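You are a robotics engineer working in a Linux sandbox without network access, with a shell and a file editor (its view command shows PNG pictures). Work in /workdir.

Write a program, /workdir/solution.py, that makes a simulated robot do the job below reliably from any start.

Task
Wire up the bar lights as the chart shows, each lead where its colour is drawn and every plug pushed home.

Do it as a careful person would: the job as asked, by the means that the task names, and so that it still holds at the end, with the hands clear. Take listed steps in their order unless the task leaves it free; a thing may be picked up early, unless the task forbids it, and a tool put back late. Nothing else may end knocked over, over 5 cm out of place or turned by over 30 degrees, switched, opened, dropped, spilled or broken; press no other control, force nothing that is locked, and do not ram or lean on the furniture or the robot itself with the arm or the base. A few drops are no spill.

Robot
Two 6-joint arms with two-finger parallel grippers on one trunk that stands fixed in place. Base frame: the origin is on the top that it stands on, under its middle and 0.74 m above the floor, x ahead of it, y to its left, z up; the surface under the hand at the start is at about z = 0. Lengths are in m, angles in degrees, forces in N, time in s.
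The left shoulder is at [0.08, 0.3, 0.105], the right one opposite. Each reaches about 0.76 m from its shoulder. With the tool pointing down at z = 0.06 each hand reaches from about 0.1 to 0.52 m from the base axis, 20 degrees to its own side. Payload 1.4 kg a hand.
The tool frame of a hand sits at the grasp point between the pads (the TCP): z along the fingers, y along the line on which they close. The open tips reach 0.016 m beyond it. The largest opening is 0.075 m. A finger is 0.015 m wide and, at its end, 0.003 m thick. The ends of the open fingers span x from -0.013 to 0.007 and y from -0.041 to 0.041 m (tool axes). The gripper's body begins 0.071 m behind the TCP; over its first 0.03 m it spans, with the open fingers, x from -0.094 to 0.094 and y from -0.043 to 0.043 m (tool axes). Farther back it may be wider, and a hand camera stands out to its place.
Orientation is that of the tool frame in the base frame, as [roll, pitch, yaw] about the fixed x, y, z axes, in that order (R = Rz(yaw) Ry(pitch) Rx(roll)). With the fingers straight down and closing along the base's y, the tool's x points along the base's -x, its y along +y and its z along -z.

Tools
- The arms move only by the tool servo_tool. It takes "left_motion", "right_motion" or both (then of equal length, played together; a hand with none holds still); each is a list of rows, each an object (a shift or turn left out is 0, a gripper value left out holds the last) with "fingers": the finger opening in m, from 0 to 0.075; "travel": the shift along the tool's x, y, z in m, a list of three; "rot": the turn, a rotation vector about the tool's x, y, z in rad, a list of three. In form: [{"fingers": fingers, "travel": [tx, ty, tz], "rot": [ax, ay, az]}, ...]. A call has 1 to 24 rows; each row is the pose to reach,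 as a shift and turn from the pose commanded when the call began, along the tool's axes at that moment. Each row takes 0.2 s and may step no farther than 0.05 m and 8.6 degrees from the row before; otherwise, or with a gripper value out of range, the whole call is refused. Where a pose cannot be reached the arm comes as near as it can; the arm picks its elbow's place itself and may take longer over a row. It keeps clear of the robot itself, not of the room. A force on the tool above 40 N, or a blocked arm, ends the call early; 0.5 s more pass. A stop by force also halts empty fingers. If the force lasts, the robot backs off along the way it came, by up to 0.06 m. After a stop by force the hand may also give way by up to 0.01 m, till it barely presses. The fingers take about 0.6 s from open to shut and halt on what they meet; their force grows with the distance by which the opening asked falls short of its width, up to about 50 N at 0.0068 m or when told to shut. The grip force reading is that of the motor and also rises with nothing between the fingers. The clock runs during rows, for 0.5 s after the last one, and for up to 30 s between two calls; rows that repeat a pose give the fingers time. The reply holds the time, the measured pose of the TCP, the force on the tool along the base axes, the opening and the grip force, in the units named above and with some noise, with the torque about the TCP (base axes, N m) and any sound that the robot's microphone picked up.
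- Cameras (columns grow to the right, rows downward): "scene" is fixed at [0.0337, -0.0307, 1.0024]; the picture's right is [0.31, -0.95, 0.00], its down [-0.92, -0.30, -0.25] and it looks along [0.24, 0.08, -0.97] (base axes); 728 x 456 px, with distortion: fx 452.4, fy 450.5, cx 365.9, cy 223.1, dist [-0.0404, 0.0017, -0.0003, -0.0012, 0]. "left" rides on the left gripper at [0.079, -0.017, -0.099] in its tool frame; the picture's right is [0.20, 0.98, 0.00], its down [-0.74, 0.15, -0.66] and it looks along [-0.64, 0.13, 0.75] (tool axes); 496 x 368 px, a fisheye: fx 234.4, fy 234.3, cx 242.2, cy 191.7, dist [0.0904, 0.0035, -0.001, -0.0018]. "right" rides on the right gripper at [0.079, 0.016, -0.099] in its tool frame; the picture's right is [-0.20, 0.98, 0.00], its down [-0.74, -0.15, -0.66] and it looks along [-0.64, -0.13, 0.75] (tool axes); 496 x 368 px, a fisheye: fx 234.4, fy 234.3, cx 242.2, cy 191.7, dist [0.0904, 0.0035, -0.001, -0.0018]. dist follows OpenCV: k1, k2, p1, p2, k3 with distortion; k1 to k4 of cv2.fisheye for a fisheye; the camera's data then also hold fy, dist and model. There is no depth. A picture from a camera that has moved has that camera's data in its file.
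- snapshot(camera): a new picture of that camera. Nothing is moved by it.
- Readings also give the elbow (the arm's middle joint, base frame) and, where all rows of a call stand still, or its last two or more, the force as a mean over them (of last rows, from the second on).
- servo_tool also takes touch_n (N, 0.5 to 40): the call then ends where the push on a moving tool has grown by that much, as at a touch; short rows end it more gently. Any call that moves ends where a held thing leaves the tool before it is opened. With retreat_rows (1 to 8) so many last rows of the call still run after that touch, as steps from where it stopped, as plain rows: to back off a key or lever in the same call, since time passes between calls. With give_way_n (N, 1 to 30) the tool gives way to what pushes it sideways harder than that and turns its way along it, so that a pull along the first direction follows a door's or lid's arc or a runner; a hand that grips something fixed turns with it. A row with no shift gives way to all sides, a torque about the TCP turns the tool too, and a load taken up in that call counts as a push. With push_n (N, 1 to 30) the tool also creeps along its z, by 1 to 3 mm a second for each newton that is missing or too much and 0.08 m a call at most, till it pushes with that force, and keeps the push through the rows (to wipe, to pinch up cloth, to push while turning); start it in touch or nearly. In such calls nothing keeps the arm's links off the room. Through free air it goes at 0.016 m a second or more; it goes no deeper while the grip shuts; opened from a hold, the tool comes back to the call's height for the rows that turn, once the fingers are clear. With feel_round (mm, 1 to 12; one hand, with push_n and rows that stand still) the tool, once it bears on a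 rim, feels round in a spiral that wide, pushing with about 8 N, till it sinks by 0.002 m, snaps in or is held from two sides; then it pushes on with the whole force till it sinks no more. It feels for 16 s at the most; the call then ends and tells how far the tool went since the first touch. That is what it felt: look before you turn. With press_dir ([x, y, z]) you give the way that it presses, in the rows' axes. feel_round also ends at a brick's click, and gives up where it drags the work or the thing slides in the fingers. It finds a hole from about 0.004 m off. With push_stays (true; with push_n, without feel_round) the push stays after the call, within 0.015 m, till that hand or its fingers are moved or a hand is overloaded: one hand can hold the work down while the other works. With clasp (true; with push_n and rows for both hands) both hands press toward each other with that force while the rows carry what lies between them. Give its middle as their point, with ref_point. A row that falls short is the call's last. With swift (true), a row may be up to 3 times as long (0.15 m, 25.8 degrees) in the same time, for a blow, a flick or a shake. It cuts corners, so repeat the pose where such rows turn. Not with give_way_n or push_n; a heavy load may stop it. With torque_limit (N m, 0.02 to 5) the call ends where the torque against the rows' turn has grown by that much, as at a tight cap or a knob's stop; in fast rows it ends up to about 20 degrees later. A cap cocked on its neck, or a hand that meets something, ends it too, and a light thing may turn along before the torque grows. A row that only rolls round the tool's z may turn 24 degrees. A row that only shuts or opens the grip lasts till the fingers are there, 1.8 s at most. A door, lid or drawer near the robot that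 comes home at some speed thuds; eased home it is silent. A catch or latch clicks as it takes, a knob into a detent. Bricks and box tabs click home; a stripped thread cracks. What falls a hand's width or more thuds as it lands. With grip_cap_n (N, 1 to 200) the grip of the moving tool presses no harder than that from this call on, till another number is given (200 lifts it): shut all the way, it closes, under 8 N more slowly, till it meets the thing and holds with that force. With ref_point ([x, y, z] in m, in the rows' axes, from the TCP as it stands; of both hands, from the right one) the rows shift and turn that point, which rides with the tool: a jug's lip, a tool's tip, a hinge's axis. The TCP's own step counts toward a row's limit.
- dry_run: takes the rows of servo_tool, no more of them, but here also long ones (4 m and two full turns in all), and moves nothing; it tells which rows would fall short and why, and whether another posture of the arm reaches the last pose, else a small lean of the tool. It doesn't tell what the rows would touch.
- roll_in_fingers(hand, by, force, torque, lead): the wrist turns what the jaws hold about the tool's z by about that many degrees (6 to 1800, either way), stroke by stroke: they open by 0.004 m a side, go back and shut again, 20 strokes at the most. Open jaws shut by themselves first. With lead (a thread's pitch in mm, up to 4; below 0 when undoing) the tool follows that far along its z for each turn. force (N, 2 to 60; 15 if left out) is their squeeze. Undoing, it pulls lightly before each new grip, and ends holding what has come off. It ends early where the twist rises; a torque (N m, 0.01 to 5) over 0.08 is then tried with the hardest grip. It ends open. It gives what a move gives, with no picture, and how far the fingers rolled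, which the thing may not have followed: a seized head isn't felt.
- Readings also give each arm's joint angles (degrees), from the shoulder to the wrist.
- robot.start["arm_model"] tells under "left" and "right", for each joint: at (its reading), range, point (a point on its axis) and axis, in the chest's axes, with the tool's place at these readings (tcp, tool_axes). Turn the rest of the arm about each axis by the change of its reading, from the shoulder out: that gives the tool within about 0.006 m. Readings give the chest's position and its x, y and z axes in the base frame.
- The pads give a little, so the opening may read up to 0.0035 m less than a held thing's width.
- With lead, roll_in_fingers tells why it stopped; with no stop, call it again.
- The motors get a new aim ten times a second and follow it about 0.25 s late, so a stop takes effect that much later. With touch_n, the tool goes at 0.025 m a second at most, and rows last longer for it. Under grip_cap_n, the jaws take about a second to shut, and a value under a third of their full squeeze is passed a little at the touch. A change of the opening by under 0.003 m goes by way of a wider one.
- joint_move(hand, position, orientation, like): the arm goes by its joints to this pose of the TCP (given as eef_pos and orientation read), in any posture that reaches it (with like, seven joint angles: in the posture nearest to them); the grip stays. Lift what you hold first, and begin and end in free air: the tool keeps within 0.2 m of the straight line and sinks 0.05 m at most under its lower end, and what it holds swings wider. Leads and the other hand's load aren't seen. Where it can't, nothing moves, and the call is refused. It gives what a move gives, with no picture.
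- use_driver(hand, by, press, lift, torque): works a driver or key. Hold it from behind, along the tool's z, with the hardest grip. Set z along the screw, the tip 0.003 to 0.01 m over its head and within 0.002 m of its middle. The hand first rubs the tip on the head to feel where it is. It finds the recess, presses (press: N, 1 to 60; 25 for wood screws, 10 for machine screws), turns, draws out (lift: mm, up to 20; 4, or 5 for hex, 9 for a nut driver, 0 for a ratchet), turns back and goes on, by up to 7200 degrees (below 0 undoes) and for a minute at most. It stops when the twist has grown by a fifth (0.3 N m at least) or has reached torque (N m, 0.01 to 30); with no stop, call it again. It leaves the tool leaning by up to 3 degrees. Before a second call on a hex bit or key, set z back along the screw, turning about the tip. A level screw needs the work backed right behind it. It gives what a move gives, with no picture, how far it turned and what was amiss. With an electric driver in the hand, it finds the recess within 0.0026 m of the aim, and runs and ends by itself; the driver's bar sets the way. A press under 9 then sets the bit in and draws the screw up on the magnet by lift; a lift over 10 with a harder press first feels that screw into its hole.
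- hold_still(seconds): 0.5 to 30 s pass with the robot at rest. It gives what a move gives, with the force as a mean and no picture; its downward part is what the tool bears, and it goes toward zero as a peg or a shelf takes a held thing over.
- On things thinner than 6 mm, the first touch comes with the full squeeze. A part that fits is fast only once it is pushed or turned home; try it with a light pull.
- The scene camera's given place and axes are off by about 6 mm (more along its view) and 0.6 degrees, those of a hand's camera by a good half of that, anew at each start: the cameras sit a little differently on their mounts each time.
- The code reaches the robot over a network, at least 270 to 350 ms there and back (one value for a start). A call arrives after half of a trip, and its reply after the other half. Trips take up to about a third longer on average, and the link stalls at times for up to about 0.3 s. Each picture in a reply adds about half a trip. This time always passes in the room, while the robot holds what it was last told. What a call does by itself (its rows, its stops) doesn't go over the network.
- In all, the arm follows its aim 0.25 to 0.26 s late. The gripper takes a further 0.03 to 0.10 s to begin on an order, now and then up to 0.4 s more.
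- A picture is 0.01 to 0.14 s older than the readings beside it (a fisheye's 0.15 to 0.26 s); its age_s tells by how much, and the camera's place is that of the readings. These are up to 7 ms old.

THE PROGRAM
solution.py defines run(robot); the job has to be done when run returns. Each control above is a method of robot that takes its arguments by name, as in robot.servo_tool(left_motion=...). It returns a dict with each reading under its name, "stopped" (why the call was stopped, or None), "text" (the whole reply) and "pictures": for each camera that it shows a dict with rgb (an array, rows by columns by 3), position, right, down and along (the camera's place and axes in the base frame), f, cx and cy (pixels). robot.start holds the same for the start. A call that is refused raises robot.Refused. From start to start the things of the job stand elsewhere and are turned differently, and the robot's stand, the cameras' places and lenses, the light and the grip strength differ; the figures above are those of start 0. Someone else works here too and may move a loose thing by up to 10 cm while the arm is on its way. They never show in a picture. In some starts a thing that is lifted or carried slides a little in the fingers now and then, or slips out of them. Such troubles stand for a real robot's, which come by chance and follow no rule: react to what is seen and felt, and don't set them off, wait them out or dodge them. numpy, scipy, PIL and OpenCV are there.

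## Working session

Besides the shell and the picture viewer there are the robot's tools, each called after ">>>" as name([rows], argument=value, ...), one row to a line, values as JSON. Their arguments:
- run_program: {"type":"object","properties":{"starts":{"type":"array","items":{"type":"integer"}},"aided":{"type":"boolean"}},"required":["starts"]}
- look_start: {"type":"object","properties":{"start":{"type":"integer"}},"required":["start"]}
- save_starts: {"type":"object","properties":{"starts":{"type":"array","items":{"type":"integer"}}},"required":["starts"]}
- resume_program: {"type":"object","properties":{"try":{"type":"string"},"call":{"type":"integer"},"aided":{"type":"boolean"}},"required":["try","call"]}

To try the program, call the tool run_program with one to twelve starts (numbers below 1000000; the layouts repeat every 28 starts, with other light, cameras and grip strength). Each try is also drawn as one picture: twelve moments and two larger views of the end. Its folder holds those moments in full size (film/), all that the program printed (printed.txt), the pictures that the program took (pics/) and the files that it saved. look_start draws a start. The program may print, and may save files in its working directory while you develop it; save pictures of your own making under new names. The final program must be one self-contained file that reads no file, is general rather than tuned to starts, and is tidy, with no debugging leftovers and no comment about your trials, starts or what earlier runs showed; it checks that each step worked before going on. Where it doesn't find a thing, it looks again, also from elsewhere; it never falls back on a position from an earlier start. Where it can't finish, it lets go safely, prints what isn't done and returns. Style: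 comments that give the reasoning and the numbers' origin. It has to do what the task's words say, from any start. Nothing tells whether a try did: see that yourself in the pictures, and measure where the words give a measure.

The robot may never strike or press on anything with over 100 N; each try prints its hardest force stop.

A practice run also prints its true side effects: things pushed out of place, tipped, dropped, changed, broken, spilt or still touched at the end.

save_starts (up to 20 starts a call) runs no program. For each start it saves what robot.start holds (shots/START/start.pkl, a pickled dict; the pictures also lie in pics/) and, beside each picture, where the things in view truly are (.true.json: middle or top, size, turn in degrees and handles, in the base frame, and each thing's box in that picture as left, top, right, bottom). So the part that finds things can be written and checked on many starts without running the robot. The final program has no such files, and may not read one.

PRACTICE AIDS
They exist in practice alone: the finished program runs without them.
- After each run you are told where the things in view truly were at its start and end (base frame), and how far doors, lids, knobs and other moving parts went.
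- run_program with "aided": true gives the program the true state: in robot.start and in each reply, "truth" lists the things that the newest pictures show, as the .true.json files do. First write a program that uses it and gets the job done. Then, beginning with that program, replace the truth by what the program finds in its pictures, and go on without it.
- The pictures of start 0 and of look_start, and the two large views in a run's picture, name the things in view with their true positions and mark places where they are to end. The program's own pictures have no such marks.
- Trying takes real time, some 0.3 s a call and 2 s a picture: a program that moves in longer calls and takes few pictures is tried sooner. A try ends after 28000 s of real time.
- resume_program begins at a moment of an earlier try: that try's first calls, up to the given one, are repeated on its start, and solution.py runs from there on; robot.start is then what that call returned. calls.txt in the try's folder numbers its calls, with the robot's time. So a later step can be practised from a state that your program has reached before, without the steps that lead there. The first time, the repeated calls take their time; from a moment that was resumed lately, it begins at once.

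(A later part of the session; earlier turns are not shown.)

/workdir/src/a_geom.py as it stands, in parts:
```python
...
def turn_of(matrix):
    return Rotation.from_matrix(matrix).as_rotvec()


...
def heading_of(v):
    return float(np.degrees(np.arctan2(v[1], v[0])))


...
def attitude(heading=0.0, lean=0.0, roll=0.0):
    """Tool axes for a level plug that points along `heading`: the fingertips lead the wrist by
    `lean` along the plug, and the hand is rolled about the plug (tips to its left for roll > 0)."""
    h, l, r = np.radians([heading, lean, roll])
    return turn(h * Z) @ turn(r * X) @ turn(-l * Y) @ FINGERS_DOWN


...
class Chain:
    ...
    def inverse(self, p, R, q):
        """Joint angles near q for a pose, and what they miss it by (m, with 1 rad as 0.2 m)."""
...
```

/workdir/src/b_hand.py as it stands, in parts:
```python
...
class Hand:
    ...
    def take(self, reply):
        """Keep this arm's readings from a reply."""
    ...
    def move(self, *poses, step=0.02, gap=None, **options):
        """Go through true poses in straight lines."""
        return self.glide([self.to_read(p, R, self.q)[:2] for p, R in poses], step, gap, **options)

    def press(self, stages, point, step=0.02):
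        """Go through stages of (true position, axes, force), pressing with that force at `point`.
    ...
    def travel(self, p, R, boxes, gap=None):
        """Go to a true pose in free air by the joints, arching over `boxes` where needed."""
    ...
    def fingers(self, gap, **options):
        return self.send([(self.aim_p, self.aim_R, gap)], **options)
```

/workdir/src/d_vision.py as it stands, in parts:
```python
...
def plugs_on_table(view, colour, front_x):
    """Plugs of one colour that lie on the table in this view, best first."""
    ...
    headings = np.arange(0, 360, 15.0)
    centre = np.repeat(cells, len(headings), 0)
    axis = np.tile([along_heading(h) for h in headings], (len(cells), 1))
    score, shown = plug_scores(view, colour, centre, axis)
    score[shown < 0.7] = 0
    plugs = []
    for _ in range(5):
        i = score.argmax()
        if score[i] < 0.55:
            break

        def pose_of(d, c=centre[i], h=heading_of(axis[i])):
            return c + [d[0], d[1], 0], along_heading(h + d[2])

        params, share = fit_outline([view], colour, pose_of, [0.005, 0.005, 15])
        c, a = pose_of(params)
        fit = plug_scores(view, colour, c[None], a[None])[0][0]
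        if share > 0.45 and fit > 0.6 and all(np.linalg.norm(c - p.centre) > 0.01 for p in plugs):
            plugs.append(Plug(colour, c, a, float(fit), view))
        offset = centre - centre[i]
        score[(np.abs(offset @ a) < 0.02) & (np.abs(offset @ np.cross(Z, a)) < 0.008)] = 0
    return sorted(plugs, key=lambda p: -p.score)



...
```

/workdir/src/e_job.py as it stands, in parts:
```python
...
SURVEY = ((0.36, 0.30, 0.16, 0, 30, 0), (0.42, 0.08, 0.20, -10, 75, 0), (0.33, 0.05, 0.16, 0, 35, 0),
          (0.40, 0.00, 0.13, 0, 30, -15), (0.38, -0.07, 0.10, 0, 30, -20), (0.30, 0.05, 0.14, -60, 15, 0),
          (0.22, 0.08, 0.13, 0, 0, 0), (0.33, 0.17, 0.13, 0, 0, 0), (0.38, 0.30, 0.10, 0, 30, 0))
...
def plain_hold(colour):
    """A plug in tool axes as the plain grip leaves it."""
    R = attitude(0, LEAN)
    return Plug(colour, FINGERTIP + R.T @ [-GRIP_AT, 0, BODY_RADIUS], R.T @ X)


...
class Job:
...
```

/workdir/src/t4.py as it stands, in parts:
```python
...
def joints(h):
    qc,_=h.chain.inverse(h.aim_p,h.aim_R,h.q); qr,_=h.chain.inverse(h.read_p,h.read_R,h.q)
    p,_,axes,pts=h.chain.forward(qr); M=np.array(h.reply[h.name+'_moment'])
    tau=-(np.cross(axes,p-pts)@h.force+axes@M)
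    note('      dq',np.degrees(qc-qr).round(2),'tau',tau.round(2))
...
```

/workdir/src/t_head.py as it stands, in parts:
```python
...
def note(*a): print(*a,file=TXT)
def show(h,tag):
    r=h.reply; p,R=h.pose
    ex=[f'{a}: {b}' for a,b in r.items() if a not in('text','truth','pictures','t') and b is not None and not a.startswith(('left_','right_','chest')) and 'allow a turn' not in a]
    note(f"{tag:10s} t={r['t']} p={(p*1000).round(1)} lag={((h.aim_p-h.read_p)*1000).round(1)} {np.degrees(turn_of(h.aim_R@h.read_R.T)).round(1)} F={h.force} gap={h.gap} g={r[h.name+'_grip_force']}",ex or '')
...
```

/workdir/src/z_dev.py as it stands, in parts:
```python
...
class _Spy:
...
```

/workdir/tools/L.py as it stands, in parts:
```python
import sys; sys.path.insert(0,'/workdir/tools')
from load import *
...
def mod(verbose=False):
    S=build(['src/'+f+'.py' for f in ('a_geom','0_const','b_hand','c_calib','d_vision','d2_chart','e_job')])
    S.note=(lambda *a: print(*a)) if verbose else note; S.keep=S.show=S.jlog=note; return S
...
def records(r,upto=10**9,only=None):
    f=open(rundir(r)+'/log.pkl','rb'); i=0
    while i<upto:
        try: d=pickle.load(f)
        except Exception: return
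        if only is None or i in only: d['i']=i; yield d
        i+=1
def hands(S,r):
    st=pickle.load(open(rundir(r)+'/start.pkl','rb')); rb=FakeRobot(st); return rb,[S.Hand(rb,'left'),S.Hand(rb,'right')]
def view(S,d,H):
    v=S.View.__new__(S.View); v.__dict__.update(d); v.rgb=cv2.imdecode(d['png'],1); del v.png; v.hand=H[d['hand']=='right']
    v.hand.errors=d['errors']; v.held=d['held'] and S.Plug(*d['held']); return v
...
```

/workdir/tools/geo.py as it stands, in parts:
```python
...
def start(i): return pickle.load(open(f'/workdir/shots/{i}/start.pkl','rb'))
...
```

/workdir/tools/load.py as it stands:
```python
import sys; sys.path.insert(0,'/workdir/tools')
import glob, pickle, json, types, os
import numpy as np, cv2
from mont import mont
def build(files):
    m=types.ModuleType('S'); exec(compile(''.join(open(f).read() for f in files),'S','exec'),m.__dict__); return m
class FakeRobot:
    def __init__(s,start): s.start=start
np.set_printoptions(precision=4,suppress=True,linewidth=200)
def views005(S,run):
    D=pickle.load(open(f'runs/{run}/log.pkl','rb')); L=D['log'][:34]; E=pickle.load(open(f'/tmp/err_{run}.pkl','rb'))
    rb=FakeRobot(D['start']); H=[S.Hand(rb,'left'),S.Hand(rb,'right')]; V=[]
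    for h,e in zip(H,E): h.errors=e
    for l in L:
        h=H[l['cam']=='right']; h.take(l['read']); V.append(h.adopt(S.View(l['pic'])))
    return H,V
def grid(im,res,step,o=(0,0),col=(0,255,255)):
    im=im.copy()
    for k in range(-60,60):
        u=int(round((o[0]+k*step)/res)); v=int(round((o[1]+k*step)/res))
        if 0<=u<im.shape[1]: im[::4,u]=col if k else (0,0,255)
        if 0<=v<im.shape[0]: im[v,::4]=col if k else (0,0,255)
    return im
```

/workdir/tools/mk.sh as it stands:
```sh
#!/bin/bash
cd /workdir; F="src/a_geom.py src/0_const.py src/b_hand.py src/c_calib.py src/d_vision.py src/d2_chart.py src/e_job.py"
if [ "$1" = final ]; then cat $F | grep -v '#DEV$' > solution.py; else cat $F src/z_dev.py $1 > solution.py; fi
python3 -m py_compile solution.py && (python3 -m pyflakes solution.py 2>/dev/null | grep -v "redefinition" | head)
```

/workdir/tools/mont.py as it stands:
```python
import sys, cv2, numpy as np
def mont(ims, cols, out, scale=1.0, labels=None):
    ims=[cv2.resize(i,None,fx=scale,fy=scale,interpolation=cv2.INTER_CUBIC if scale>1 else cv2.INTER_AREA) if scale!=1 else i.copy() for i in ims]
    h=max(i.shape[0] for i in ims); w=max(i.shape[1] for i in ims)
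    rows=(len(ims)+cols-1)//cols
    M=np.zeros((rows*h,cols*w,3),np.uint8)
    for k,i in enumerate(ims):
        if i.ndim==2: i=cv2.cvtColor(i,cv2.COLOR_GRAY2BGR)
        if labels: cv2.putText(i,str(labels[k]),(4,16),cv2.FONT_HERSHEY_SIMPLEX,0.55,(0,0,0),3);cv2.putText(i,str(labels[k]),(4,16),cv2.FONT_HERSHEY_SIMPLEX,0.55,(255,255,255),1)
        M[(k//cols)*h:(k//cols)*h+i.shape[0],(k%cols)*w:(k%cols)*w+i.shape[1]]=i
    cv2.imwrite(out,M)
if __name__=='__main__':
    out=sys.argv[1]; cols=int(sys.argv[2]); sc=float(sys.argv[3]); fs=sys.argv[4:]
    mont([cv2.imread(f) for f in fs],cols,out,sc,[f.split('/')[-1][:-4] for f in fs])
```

View /workdir/v/a.png

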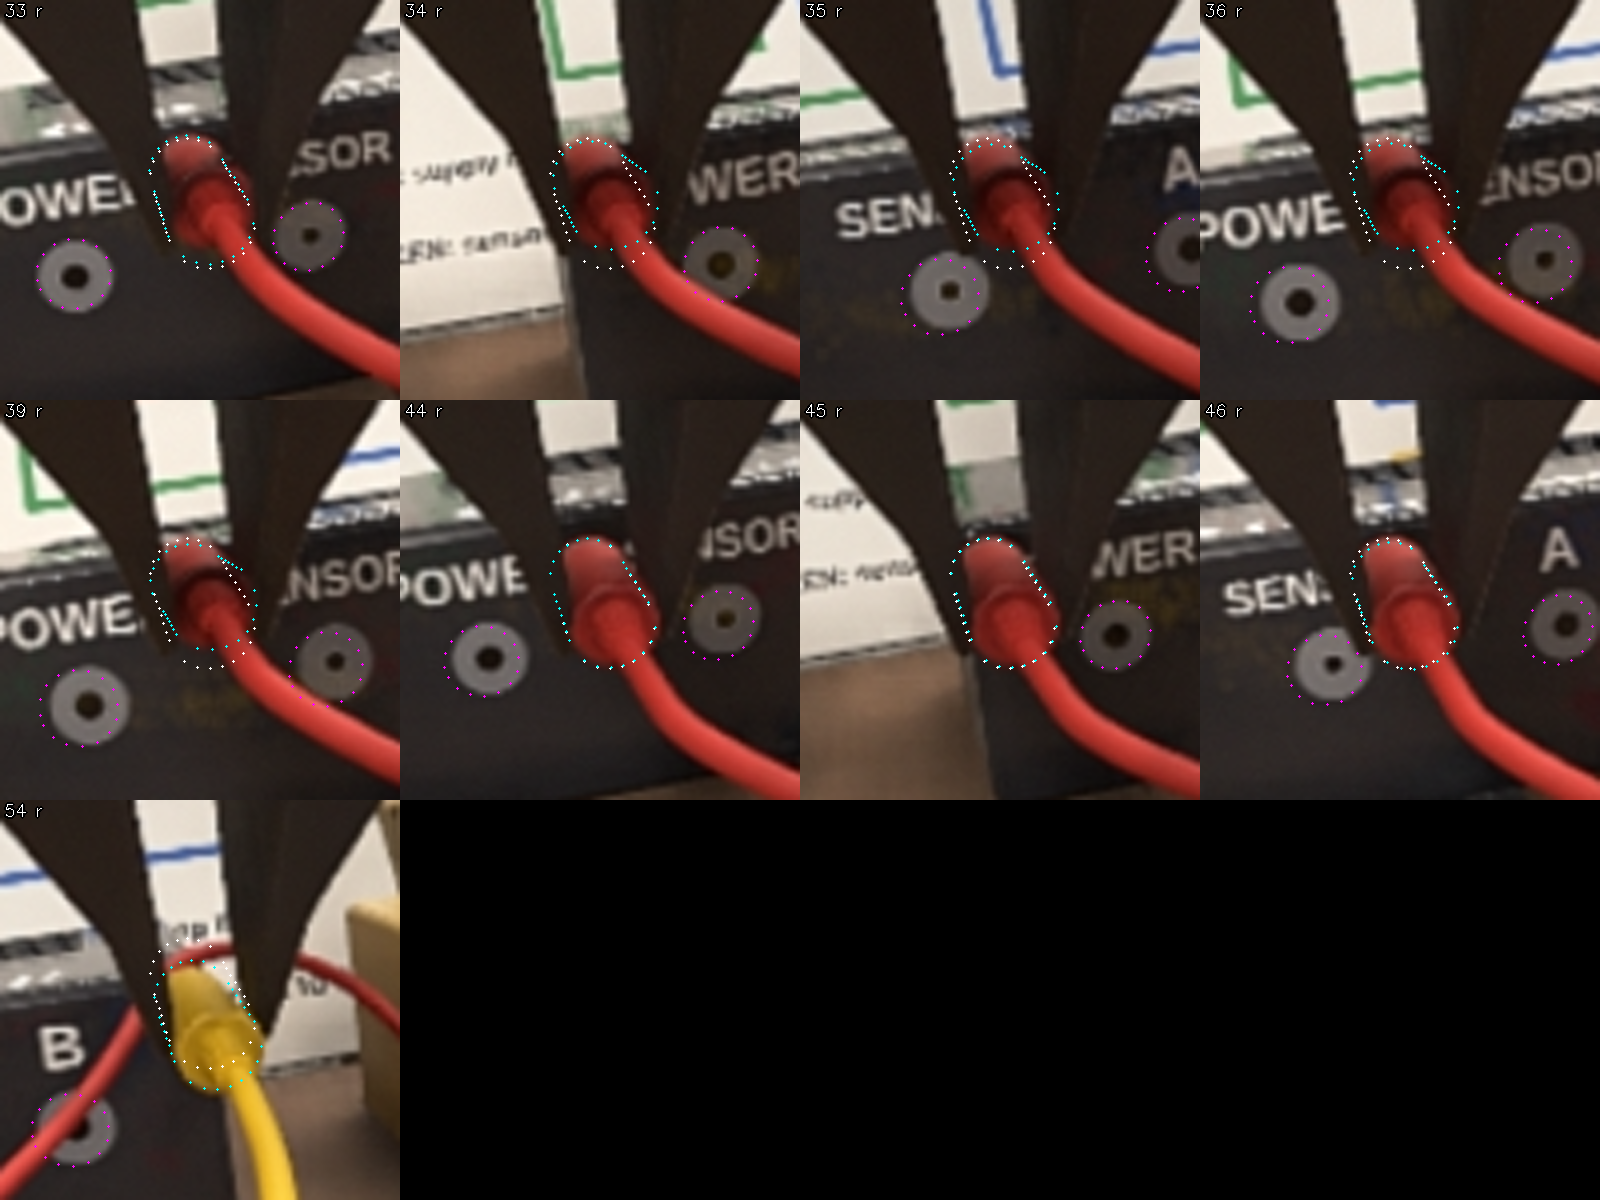

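```bash
cd /workdir && python3 tools/L.py 013_start14 m 29 30 31 32 40 41 42 43 48 50 52 53 && grep -v "^   loose" runs/013_start14/log.txt | grep -v "^  low\|^  down\|^  lifted\|^   tip\|^  shut" | cut -c1-150 | sed -n 151,260p; sed -n 76,84p runs/013_start14/calls.txt;  grep -A6 "view 32 " runs/013_start14/log.txt | cut -c1-170
```

```text
    touch [-2.   0.4  0.6] [-4.2 -0.8  1.1]
    6N [-3.6  0.7 -0.6] [-6.   0.2  1.6] False
  [view 55 r look c=193] [ 398.8 -170.8   80.7]
   held fit [-0.417 -0.083 -0.486] [-1.099  0.166] 0.625
   ring [ 0.    -1.316  0.539]
    near 0.016 [12.9  3.7 -3.5]
    near 0.011 [ 8.5  2.7 -2.9]
    near 0.006 [ 6.3  1.1 -0.2]
    near 0.002 [3.1 0.4 0.6]
    touch [0.375 0.774 0.253] [-5.6  0.2  1.4]
    6N [-2.8  0.8 -0.8] [-4.2  1.6  4.2] False
    touch [-1.8  0.7  0.6] [-3.9  0.9  1.8]
    6N [-3.1  0.9 -0.1] [-13.1  -1.6  -0.3] False
  [view 56 r look c=205] [ 399.4 -169.6   78.4]
   held fit [ 0.179  0.148 -0.024] [-2. -0.] 0.625
   ring [ 0.     0.358 -0.063]
    near 0.016 [13.   3.6 -3.4]
    near 0.011 [ 8.5  3.3 -2.7]
    near 0.006 [ 6.1 -0.3 -0.1]
    near 0.002 [2.5 0.1 0.4]
    touch [ 0.4  1.7 -0.2] [-3.6 -0.4  2. ]
    6N [-3.6  2.  -0.8] [-11.9  -2.6   0.9] False
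    touch [-2.   1.6 -0.1] [-3.1 -0.5  0.9]
    6N [-3.1  2.  -0.5] [-9.9  0.7  2.4] False
  spot [ 0.351 -0.14   0.006] 0.0 0.3
  [view 57 r look c=217] [ 346.8 -140.    79.6]
  spot [ 0.311 -0.14   0.006] 0.0 0.27
  [view 58 r look c=219] [ 307.9 -137.4   79.1]
  spot [ 0.291 -0.12   0.006] 0.0 0.28
  [view 59 r look c=221] [ 285.9 -119.9   77. ]
  laid    t=392.1 c=222 p=[ 288.5 -118.5   21.5] lag=[-6.8 -1.  -3.9] F=[-1.4  0.   5.6] gap=0.0116
  [view 60 r look c=225] [ 287.5 -120.1   76.7]
  grip right (-0.01, 35.0, 0, 0, 0.03) 0.0
  [view 61 r look c=227] [ 296.1 -115.    75.6]
  grip right (-0.01, 35.0, 0, 0, 0.03) 0.0
  [view 62 r low c=229] [ 298.  -115.3   32.9]
   stereo [-1.8 -0.5  0.6] [-0.196  0.013] 0.567 [ 302.4 -118.2    7.1]
   hold [-1.6  0.  -0.1] 37.21
  [view 63 r look c=234] [ 393.8 -172.2   78. ]
   held fit [-0.414 -0.243 -0.203] [0.886 0.084] 0.375
   held refit [-6.1  1.4 -0. ] [3. 0.] 0.375
   ring [ 0.    -0.509  0.569]
  [view 64 r look c=236] [ 395.8 -118.4   77.4]
   held fit [-0.639 -0.412 -0.234] [0.617 0.071] 0.375
   held refit [-9.   1.9 -0.2] [3.2 0.1] 0.5
  spot [ 0.311 -0.16   0.006] 0.0 0.31
  [view 65 r look c=238] [ 311.9 -157.8   74.1]
  spot [ 0.311 -0.18   0.006] -60.0 0.3
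  [view 66 r look c=240] [ 310.5 -177.1   74.1]
  spot [ 0.311 -0.2    0.006] -30.0 0.29
  [view 67 r look c=242] [ 311.8 -197.3   76.3]
  laid    t=423.8 c=243 p=[ 314.4 -196.4   16.8] lag=[-7.4 -1.2 -4.6] F=[-1.5 -2.   2.1] gap=0.0115
  [view 68 r look c=246] [ 310.7 -199.4   73. ]
  grip right (-0.01, 35.0, 0, 0, 0.021) 0.15
  [view 69 r look c=248] [ 320.  -196.3   77.3]
  grip right (-0.01, 35.0, 0, 0, 0.03) 0.0
  [view 70 r low c=250] [ 322.5 -196.7   35.9]
   stereo [-2.8  1.8  2.4] [-0.296 -0.037] 0.8 [ 325.1 -202.1    8.9]
   hold [-2.2  0.   1.8] 37.598
  [view 71 r look c=255] [ 394.2 -173.    76.7]
   held fit [-0.552 -0.621  0.253] [3.5 0.1] 0.5
   ring [ 0.    -0.927  0.926]
    near 0.016 [11.5  2.6 -5.2]
    near 0.011 [ 8.9  3.5 -1.4]
    near 0.006 [ 6.4  1.  -1.2]
    near 0.002 [ 1.366 -0.185 -0.938]
    touch [-1.9 -0.3 -0.1] [-8.4 -2.6  0.1]
    6N [-5.8  0.1 -0.9] [-11.1  -0.5   1.6] False
    touch [-4.6 -0.2 -0.2] [-1.7  2.6  3.6]
    6N [-5.8 -0.1 -1.1] [-9.8 -1.9  2.3] False
  [view 72 r look c=267] [ 398.5 -171.5   76.9]
   held fit [ 0.544  0.761 -0.162] [1.    0.043] 0.375
   held refit [-6.3  1.8 -0.3] [1.9 0.1] 0.5
   ring [ 0.  -1.8  0.4]
    near 0.016 [11.7  3.2 -4.7]
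    near 0.011 [ 9.4  3.8 -1.8]
    near 0.006 [7.4 1.4 1. ]
    near 0.002 [6.8 1.9 2.8]
    touch [6.1 1.3 7.4] [-7.2 -1.7 -0.3]
    6N [4.8 1.3 7.1] [-10.4   2.6   2.6] False
    touch [ 6.3  1.  10.6] [-5.3 -1.5 -0.8]
    6N [4.8 1.3 9.7] [-13.2  -1.1  -2.1] False
  [view 73 r look c=279] [ 403.9 -171.1   74.8]
   held fit [ 0.057  0.205 -0.137] [1.491 0.128] 0.375
   held refit [-2.8  0.7 -0.1] [2.1 0.1] 0.375
   ring [ 0.    -1.462  0.784]
  [view 74 r look c=281] [ 403.1 -120.1   73.4]
   held fit [-0.097 -0.33   0.223] [0.73  0.244] 0.625
  spot [0.331 0.    0.006] 0.0 0.36
  [view 75 r look c=283] [332.1  -1.6  70.8]
  spot [0.291 0.    0.006] 0.0 0.3
  [view 76 r look c=285] [293.2   0.8  69.3]
  spot [ 0.311 -0.02   0.006] 0.0 0.27
  laid    t=496.8 c=286 p=[314.2 -17.9  18.9] lag=[-9.7 -2.2 -8.6] F=[-2.3 -1.8  5.7] gap=0.0112
  [view 77 r look c=289] [312.1 -20.6  69.7]
!! SETBACK the plug isn't where it was laid
  [view 78 r look c=292] [317.4 -19.8  84.8]
== socket 7 from the left (yellow) try 1 plug [0.361 0.022 0.006] 57.365 socket [ 0.45  -0.274  0.039]
  grip right (-0.01, 35.0, 0, 0, 0.03) 1.49
  [view 79 r look c=294] [358.7   8.8  75.7]
  grip right (-0.01, 35.0, 0, 0, 0.03) 1.01
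  [view 80 r low c=296] [362.6  10.7  36.2]
   stereo [-1.8 -0.5  0.5] [-0.023  0.019] 0.544 [360.4  21.8   7. ]
   hold [-2.3  0.   0.2] 36.423
!! SETBACK no place to lay the plug down
Traceback (most recent call last):
  File "solution.py", line 1407, in wire_up
    self.next_step(colours)
    ~~~~~~~~~~~~~~^^^^^^^^^
  File "solution.py", line 1368, in next_step
76 136.8 s servo_tool
77 140.5 s servo_tool
78 140.8 s snapshot
79 142.8 s servo_tool
80 143.1 s snapshot
81 144.8 s servo_tool
82 146.0 s servo_tool
83 147.8 s servo_tool
84 151.2 s servo_tool
  [view 32 r low c=80] [339.5  33.8  34.9]
   stereo [-0.167 -0.191  0.604] [-0.6   -0.041] 0.783 [337.4  45.9   7.1]
  down    t=144.8 c=81 p=[335.1  31.6  16.7] lag=[-0.4 -1.2 -3.3] F=[2.1 0.3 4. ] gap=0.03
   tip [335.4  35.8   0.1] off [-1.263 -0.249 -0.574]
  shut    t=146.0 c=82 p=[335.   31.4  16.7] lag=[-0.3 -1.  -3.3] F=[1.3 0.8 1.6] gap=0.0113
   hold [0.483 0.    0.509] 35.289
  lifted  t=147.8 c=83 p=[334.4  31.1  72.2] lag=[0.5 0.2 4.5] F=[ 4.4  2.2 -0.9] gap=0.0113
```

View /workdir/v/a.png

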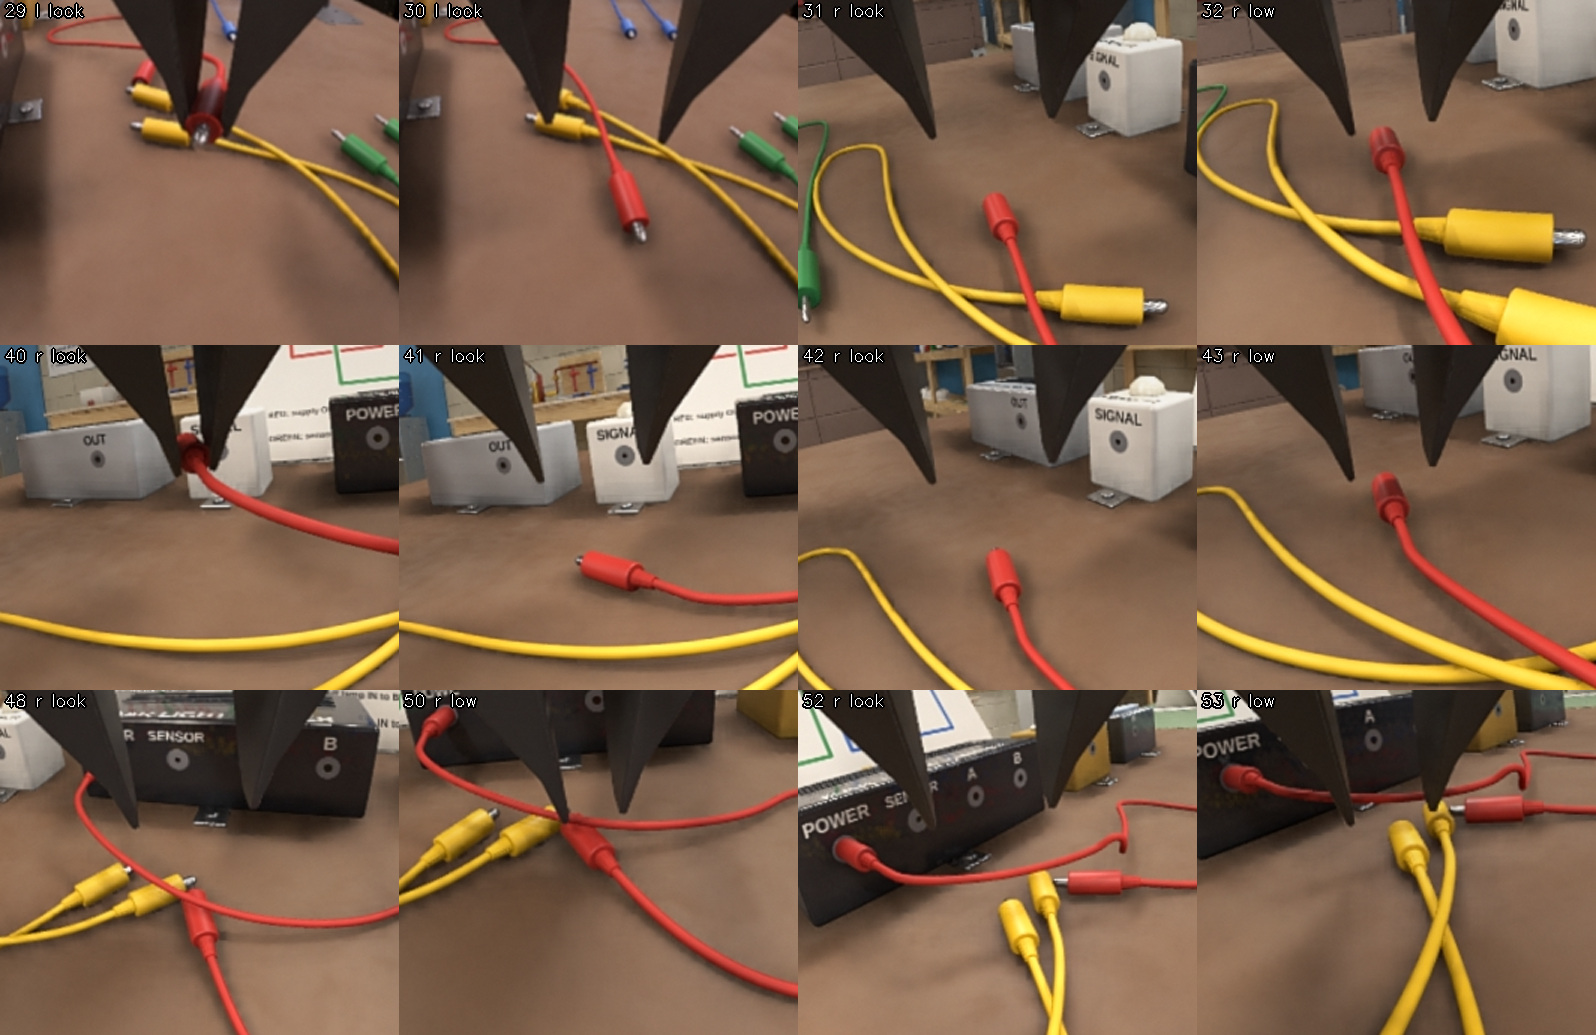

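```bash
cd /workdir && mkdir -p old && mv src/t[1-4].py src/t_head.py old/ && cat > src/t_res.py <<'E'

def resumed(robot,run,call):
    """hands as they were after that call of that run"""
    D='/workdir/runs/'+run; st=pickle.load(open(D+'/start.pkl','rb')); sp=_Spy(robot); now=robot.start; sp.start=st
    job=Job(sp); NC[0]=call
    def recs(f):
        f=open(f,'rb')
        while True:
            try: yield pickle.load(f)
            except EOFError: return
    for h in job.hands:
        h.errors=[d['errors'] for d in recs(D+'/log.pkl') if d['hand']==h.name][-1] if h.name in [d['hand'] for d in recs(D+'/log.pkl') if d['tag']!='survey'] else h.errors
        d=[d for d in recs(D+'/joints.pkl') if d['hand']==h.name and d['call']<=call][-1]
        h.aim_p,h.aim_R,h.aim_gap=d['rows'][-1]; h.take(now)
    return job
E
cat > /tmp/t5.py <<'E'
def run(robot):
  try:
    job=resumed(robot,'013_start0',101); h=job.hands[0]; p,R=h.pose
    tip=p+R@plain_hold('red').front; p=p+0.002*X
    note(p*1000,h.force)
    def st(tag): note(tag,(h.pose[0]-p)*1000,np.degrees(turn_of(h.pose[1]@R.T)),h.force,h.reply['t'],{k:v for k,v in h.reply.items() if 'heard' in k})
    for F in (12,14,16,18,20,22,24,26,28,30):
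        ok=h.press([(p,R,F*X)],tip,0.004); st(F)
        if not ok: break
    h.press([(p,R,0*X)],tip,0.03); st(0)
    for step in (0.01,0.005,0.02):
        ok=h.press([(p,R,10*X),(p,R,20*X),(p,R,28*X)],tip,step); st(('ramp',step))
        h.press([(p,R,0*X)],tip,0.03); st(0)
    h.fingers(0.026); h.move((p+0.05*np.cross(X,R[:,1]),R)); show(h,'up')
    rp,rR=h.read_p,h.read_R; t=time.time()
    r=robot.joint_move(hand='left',position=rp.tolist(),orientation=Rotation.from_matrix(rR).as_euler('xyz',degrees=True).tolist(),like=h.reply['left_joint angles'])
    note(r['text']); h.take(r); h.aim_p,h.aim_R=rp,rR; show(h,'sync'); note(time.time()-t)
    for pose in SURVEY:
        h.travel(np.array(pose[:3]),attitude(*pose[3:]),[(np.array([0.45,-1,-1]),np.array([1,1,0.09]))],0.075); show(h,'go'); note(np.degrees(h.chain.inverse(h.aim_p,h.aim_R,h.q)[0]-h.chain.inverse(h.read_p,h.read_R,h.q)[0]))
  except Exception: note(traceback.format_exc())
E
cat src/t_res.py /tmp/t5.py > /tmp/x.py; tools/mk.sh /tmp/x.py
```

```text
(no output)
```

>>> resume_program(try="013_start0", call=101)

```text
start 0: the program ran to its end; ended at 212 s after 23 calls; force stops 0; side effects: none; picture: runs/014_start0/film.png
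truly, at the start (base frame, m): red lead middle [0.38, -0.183, 0.002]; red plug middle [0.317, -0.052, 0.007], turned -176.0 degrees; red plug middle [0.356, -0.028, 0.007], turned 95.0 degrees; green lead middle [0.226, 0.167, 0.002]; green plug middle [0.238, 0.012, 0.007], turned -180.0 degrees; green plug middle [0.283, 0.022, 0.007], turned 18.0 degrees; yellow lead middle [0.393, 0.276, 0.002]; yellow plug middle [0.368, 0.132, 0.007], turned 150.0 degrees; yellow plug middle [0.413, 0.12, 0.007], turned 112.0 degrees; blue lead middle [0.221, -0.208, 0.002]; blue plug middle [0.184, -0.058, 0.007], turned 177.0 degrees; blue plug middle [0.23, -0.054, 0.007], turned 12.0 degrees; wiring chart middle [0.678, 0.002, 0.133], turned -89.0 degrees
truly, at the end (base frame, m): red lead middle [0.38, -0.183, 0.002]; red plug middle [0.317, -0.052, 0.007], turned -176.0 degrees; red plug middle [0.356, -0.028, 0.007], turned 95.0 degrees; green lead middle [0.215, 0.169, 0.002]; green plug middle [0.216, 0.017, 0.007], turned -159.0 degrees; green plug middle [0.283, 0.022, 0.007], turned 18.0 degrees; yellow lead middle [0.31, -0.078, 0.015]; yellow plug middle [0.436, -0.048, 0.04], turned 89.0 degrees; yellow plug middle [0.435, -0.175, 0.039], turned 95.0 degrees; blue lead middle [0.221, -0.208, 0.002]; blue plug middle [0.184, -0.058, 0.007], turned 174.0 degrees; blue plug middle [0.226, -0.055, 0.007], turned 9.0 degrees; wiring chart middle [0.678, 0.002, 0.133], turned -89.0 degrees
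```

```bash
cd /workdir; cat $(ls -d runs/* | tail -1)/log.txt | cut -c1-250
```

```text
[ 423.3 -166.7   54.7] [-14.4   2.4  -0.4]
12 [-2.  -0.1 -0.2] [ 0.    -0.004 -0.1  ] [-13.    0.5   0.3] 160.9 {}
14 [-1.174  0.198 -0.433] [0.14  0.128 0.014] [-20.2   8.3  -1.7] 162.6 {}
      ** call 104 164.8 ['stopped: stopped in row 4 (left hand): the arm was blocked; the commanded pose is now the measured one']
16 [-11.2   4.8  -5.3] [ 1.3  2.8 -1.2] [-4.1  4.4 -2.1] 164.8 {}
0 [-6.2  0.9 -3.1] [ 0.943  0.693 -0.461] [-1.7 -1.9 -0.3] 165.9 {}
      ** call 106 171.6 ['stopped: stopped in row 22 (left hand): the arm was blocked; the commanded pose is now the measured one']
('ramp', 0.01) [ -9.   12.3 -10.7] [ 1.5  3.8 -0.9] [-5.3  7.7 -2.8] 171.6 {}
0 [-6.5 -1.6 -6.7] [ 1.8 -1.  -0.2] [-9.7 11.9 -2.2] 172.6 {}
      ** call 108 178.3 ['heard']
      ** call 109 183.2 ['stopped: stopped in row 18 (left hand): the arm was blocked; the commanded pose is now the measured one']
('ramp', 0.005) [ 2.3 -3.2 -4.9] [-1.271 -1.009 -0.739] [-4.4  5.6 -3. ] 183.2 {}
0 [ 1.6 -4.3 -4.7] [-0.7 -2.   0.8] [ 1.  -3.1 -2.9] 184.3 {}
      ** call 111 187.8 ['stopped: stopped in row 11 (left hand): the arm was blocked; the commanded pose is now the measured one']
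('ramp', 0.02) [ 1.9 -3.  -4.8] [-1.8 -1.  -0.8] [-0.8 -0.9  0.2] 187.8 {}
0 [ 1.9 -3.9 -5. ] [-0.2 -2.2  0.5] [-1.5  0.8 -2.4] 188.8 {}
  up      t=191.7 c=114 p=[ 426.8 -148.9   96.6] lag=[-3.6 -0.6  5.2] F=[-0.5 -0.4 -1.4] gap=0.0255
t: 192.8
left_eef_pos: [0.4313, -0.1432, 0.0952]
left_orientation: [-159.2, 37.9, -166.4]
left_force: [1.0, -3.1, 1.0]
left_moment: [0.04, 0.06, -0.04]
left_finger_gap: 0.0255
left_grip_force: 0.0
left_joint angles: [53.3, 43.8, 0.0, 58.0, 41.4, 112.9, 52.0]
left_elbow: [0.1814, 0.1388, 0.2945]
right_eef_pos: [0.2616, -0.3929, 0.1366]
right_orientation: [178.9, 6.5, 161.3]
right_force: [-0.2, 0.3, -0.4]
right_moment: [-0.02, 0.03, 0.02]
right_finger_gap: 0.075
right_grip_force: 0.1
right_joint angles: [-24.9, -7.1, 0.0, 107.9, 72.9, 88.2, -6.2]
right_elbow: [0.0499, -0.2917, 0.3645]
chest position: [0.0, 0.0, 0.1049]
chest axes: [[1.0, 0.0, 0.0], [0.0, 1.0, 0.0], [0.0, 0.0, 1.0]]
stops so far: 4
  sync    t=192.8 c=114 p=[ 426.4 -149.4   96.9] lag=[ 0.4  0.5 -0.3] F=[ 1.  -3.1  1. ] gap=0.0255
0.533
  go      t=196.2 c=115 p=[360.9 301.3 160.1] lag=[-1.2 -1.3 -0.1] F=[-3.5 -1.2 -3.7] gap=0.0751
[ 0.267 -0.029 -0.03   0.322  0.076  0.16 ]
  go      t=198.4 c=116 p=[419.6  80.2 201. ] lag=[ 0.3  0.1 -1.1] F=[-0.6  1.1 -0.3] gap=0.0751
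[-0.021  0.194 -0.101  0.173  0.033 -0.012]
  go      t=200.5 c=117 p=[331.1  52.  160.3] lag=[-1.1 -1.9 -0.3] F=[ 2.2 -1.9  2.3] gap=0.0751
[ 0.203  0.157 -0.17   0.127 -0.19   0.416]
  go      t=202.0 c=118 p=[399.5   1.5 130.7] lag=[ 0.6 -1.5 -0.7] F=[-2.1  2.8 -1.3] gap=0.0751
[ 0.14   0.128  0.063 -0.417  0.109 -0.009]
  go      t=203.3 c=119 p=[379.3 -70.5 102.8] lag=[ 0.7  0.4 -2.8] F=[ 4.3 -3.4  2.5] gap=0.0751
[-0.042  0.454 -0.198  0.181  0.176  0.184]
  go      t=206.0 c=120 p=[300.2  49.6 139.1] lag=[-0.2  0.5  0.9] F=[ 0.7 -1.4  2. ] gap=0.0751
[-0.115 -0.099 -0.082  0.179 -0.147  0.125]
  go      t=208.5 c=121 p=[220.5  79.3 129.5] lag=[-0.8  0.9  0.6] F=[ 1.9 -0.9  1.3] gap=0.0751
[-0.08  -0.023 -0.055  0.347 -0.099  0.026]
  go      t=210.2 c=122 p=[329.2 171.4 131.8] lag=[ 0.7 -1.3 -1.7] F=[-2.2  0.   0.7] gap=0.0751
[-0.036  0.323  0.008 -0.253 -0.436 -0.132]
  go      t=211.8 c=123 p=[382.9 300.8 101.1] lag=[-3.1 -0.9 -1.3] F=[1.4 0.  2.7] gap=0.0751
[ 0.064 -0.769  1.052 -0.444 -0.225 -0.189]
```

```bash
cd /workdir && python3 tools/L.py 013_start0 f 29 30 38 59 60 61 81 82 83 87 88 89
```

```text
(no output)
```

View /workdir/v/a.png

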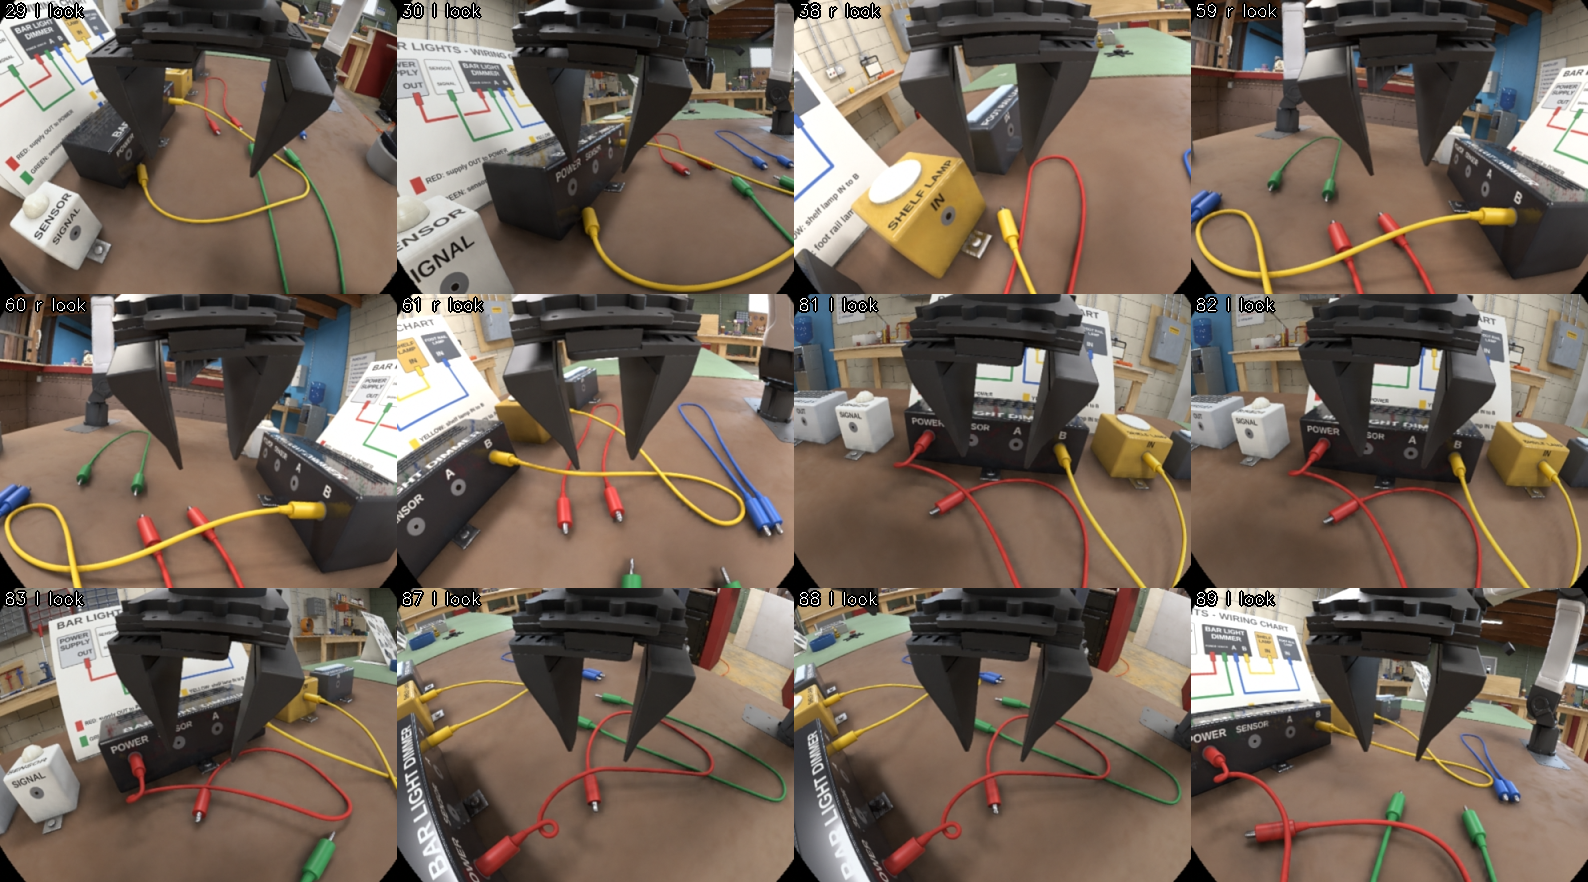

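```bash
cd /workdir && grep -A1 "view \(59\|60\|81\|82\|87\|88\|89\) " runs/013_start0/log.txt | cut -c1-250; grep -A1 "view \(76\|77\|78\) " runs/013_start14/log.txt | cut -c1-250; cat > /tmp/d.py <<'E'
import sys; sys.path.insert(0,'/workdir/tools')
from L import *
S=mod(True); src=open('/workdir/src/d_vision.py').read().replace("        if share > 0.45 and fit > 0.6 and","        print('  cand',(c*1000).round(),round(heading_of(a)),'coarse',round(score[i],2),'fit',round(fit,2),'share',round(share,2))\n        if share > 0.45 and fit > 0.6 and").replace("score[i] < 0.55","score[i] < 0.4")
exec(src,S.__dict__)
rb,H=hands(S,'013_start0')
for d in records('013_start0',100,{59,60,81,87,88}):
    v=view(S,d,H); print(v.i); S.plugs_on_table(v,'red',0.45)
E
python3 /tmp/d.py; cat tools/load.py
```

```text
  [view 59 r look c=179] [350.5 -42.3  82.6]
   loose b(169,-86,-96|0.67) g(217,20,-61|0.93) b(174,-73,93|0.81) g(279,18,-77|0.96) r(318,-51,120|0.86) r(356,-27,119|0.80) g(279,31,-76|0.90) g(207,28,-67|0.81) b(175,-51,98|0.81)
--
  [view 60 r look c=181] [350.4 -42.3  82.5]
   loose b(169,-86,-96|0.67) g(217,20,-61|0.93) b(174,-73,93|0.81) g(279,18,-77|0.96) r(318,-51,120|0.86) g(278,31,-76|0.89) g(207,28,-67|0.84) b(175,-51,98|0.82)
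--
  [view 81 l look c=275] [375.7  24.4  80.7]
   loose b(169,-86,-96|0.67) b(175,-51,98|0.82) b(167,-65,102|0.79) g(209,24,-68|0.92) g(284,22,-77|0.94) g(198,5,-69|0.91) r(384,64,141|0.85)
--
  [view 82 l look c=278] [380.4  22.9  88. ]
   loose b(169,-86,-96|0.67) b(175,-51,98|0.82) b(167,-65,102|0.79) g(209,24,-68|0.92) g(284,22,-77|0.94) g(198,5,-69|0.91) r(384,64,140|0.84)
--
  [view 87 l look c=294] [334.8 103.5  75. ]
   loose b(169,-86,-96|0.67) b(175,-51,98|0.82) b(167,-65,102|0.79) g(209,24,-68|0.92) g(198,5,-69|0.91) g(282,23,-76|0.94)
--
  [view 88 l look c=297] [337.7 102.7  84.3]
   loose b(169,-86,-96|0.67) b(175,-51,98|0.82) b(167,-65,102|0.79) g(209,24,-68|0.92) g(198,5,-69|0.91) g(282,23,-76|0.94) r(338,98,54|0.89)
--
  [view 89 l look c=299] [284.8  36.2  75.9]
   loose b(169,-86,-96|0.67) b(175,-51,98|0.82) b(167,-65,102|0.79) g(209,24,-68|0.92) r(343,100,53|0.83) g(212,11,-68|0.95) g(282,17,-79|0.80)
  [view 76 r look c=285] [293.2   0.8  69.3]
   loose g(194,30,-82|0.94) b(245,-182,78|0.66) r(342,-85,95|0.82) y(361,20,58|0.95) g(242,30,-83|0.92)
--
  [view 77 r look c=289] [312.1 -20.6  69.7]
   loose g(194,30,-82|0.94) b(245,-182,78|0.66) g(242,30,-83|0.92) r(344,-82,97|0.76) y(363,22,58|0.94)
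--
  [view 78 r look c=292] [317.4 -19.8  84.8]
   loose g(194,30,-82|0.94) b(245,-182,78|0.66) g(242,30,-83|0.92) r(341,-81,93|0.83) y(361,22,57|0.94) y(343,-16,3|0.83)
59
  cand [361. -40.   6.] -75 coarse 0.52 fit 0.48 share 0.23
  cand [354. -24.   6.] 120 coarse 0.45 fit 0.71 share 0.7
  cand [323. -53.   6.] -69 coarse 0.43 fit 0.06 share 0.1
60
  cand [361. -41.   6.] -76 coarse 0.52 fit 0.48 share 0.2
  cand [354. -24.   6.] 120 coarse 0.45 fit 0.71 share 0.7
  cand [311. -42.   6.] 121 coarse 0.42 fit 0.51 share 0.6
81
  cand [384.  64.   6.] 141 coarse 0.84 fit 0.85 share 0.7
  cand [494. 130.   6.] 8 coarse 0.75 fit 0.81 share 0.47
  cand [467. 134.   6.] -165 coarse 0.73 fit 0.73 share 0.37
  cand [447. 134.   6.] -166 coarse 0.6 fit 0.67 share 0.27
  cand [424. 139.   6.] 139 coarse 0.49 fit 0.32 share 0.17
87
  cand [336.  96.   6.] -127 coarse 0.82 fit 0.52 share 0.53
  cand [446.  93.   6.] 2 coarse 0.77 fit 0.76 share 0.5
  cand [426.  91.   6.] 164 coarse 0.7 fit 0.7 share 0.3
  cand [403.  94.   6.] -169 coarse 0.53 fit 0.34 share 0.13
88
  cand [338.  98.   6.] 54 coarse 0.82 fit 0.89 share 0.53
  cand [446.  91.   6.] 8 coarse 0.78 fit 0.78 share 0.37
  cand [425.  93.   6.] 165 coarse 0.68 fit 0.69 share 0.23
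  cand [399.  90.   6.] 169 coarse 0.51 fit 0.23 share 0.27
import sys; sys.path.insert(0,'/workdir/tools')
import glob, pickle, json, types, os
import numpy as np, cv2
from mont import mont
def build(files):
    m=types.ModuleType('S'); exec(compile(''.join(open(f).read() for f in files),'S','exec'),m.__dict__); return m
class FakeRobot:
    def __init__(s,start): s.start=start
np.set_printoptions(precision=4,suppress=True,linewidth=200)
def views005(S,run):
    D=pickle.load(open(f'runs/{run}/log.pkl','rb')); L=D['log'][:34]; E=pickle.load(open(f'/tmp/err_{run}.pkl','rb'))
    rb=FakeRobot(D['start']); H=[S.Hand(rb,'left'),S.Hand(rb,'right')]; V=[]
    for h,e in zip(H,E): h.errors=e
    for l in L:
        h=H[l['cam']=='right']; h.take(l['read']); V.append(h.adopt(S.View(l['pic'])))
    return H,V
def grid(im,res,step,o=(0,0),col=(0,255,255)):
    im=im.copy()
    for k in range(-60,60):
        u=int(round((o[0]+k*step)/res)); v=int(round((o[1]+k*step)/res))
        if 0<=u<im.shape[1]: im[::4,u]=col if k else (0,0,255)
        if 0<=v<im.shape[0]: im[v,::4]=col if k else (0,0,255)
    return im
```

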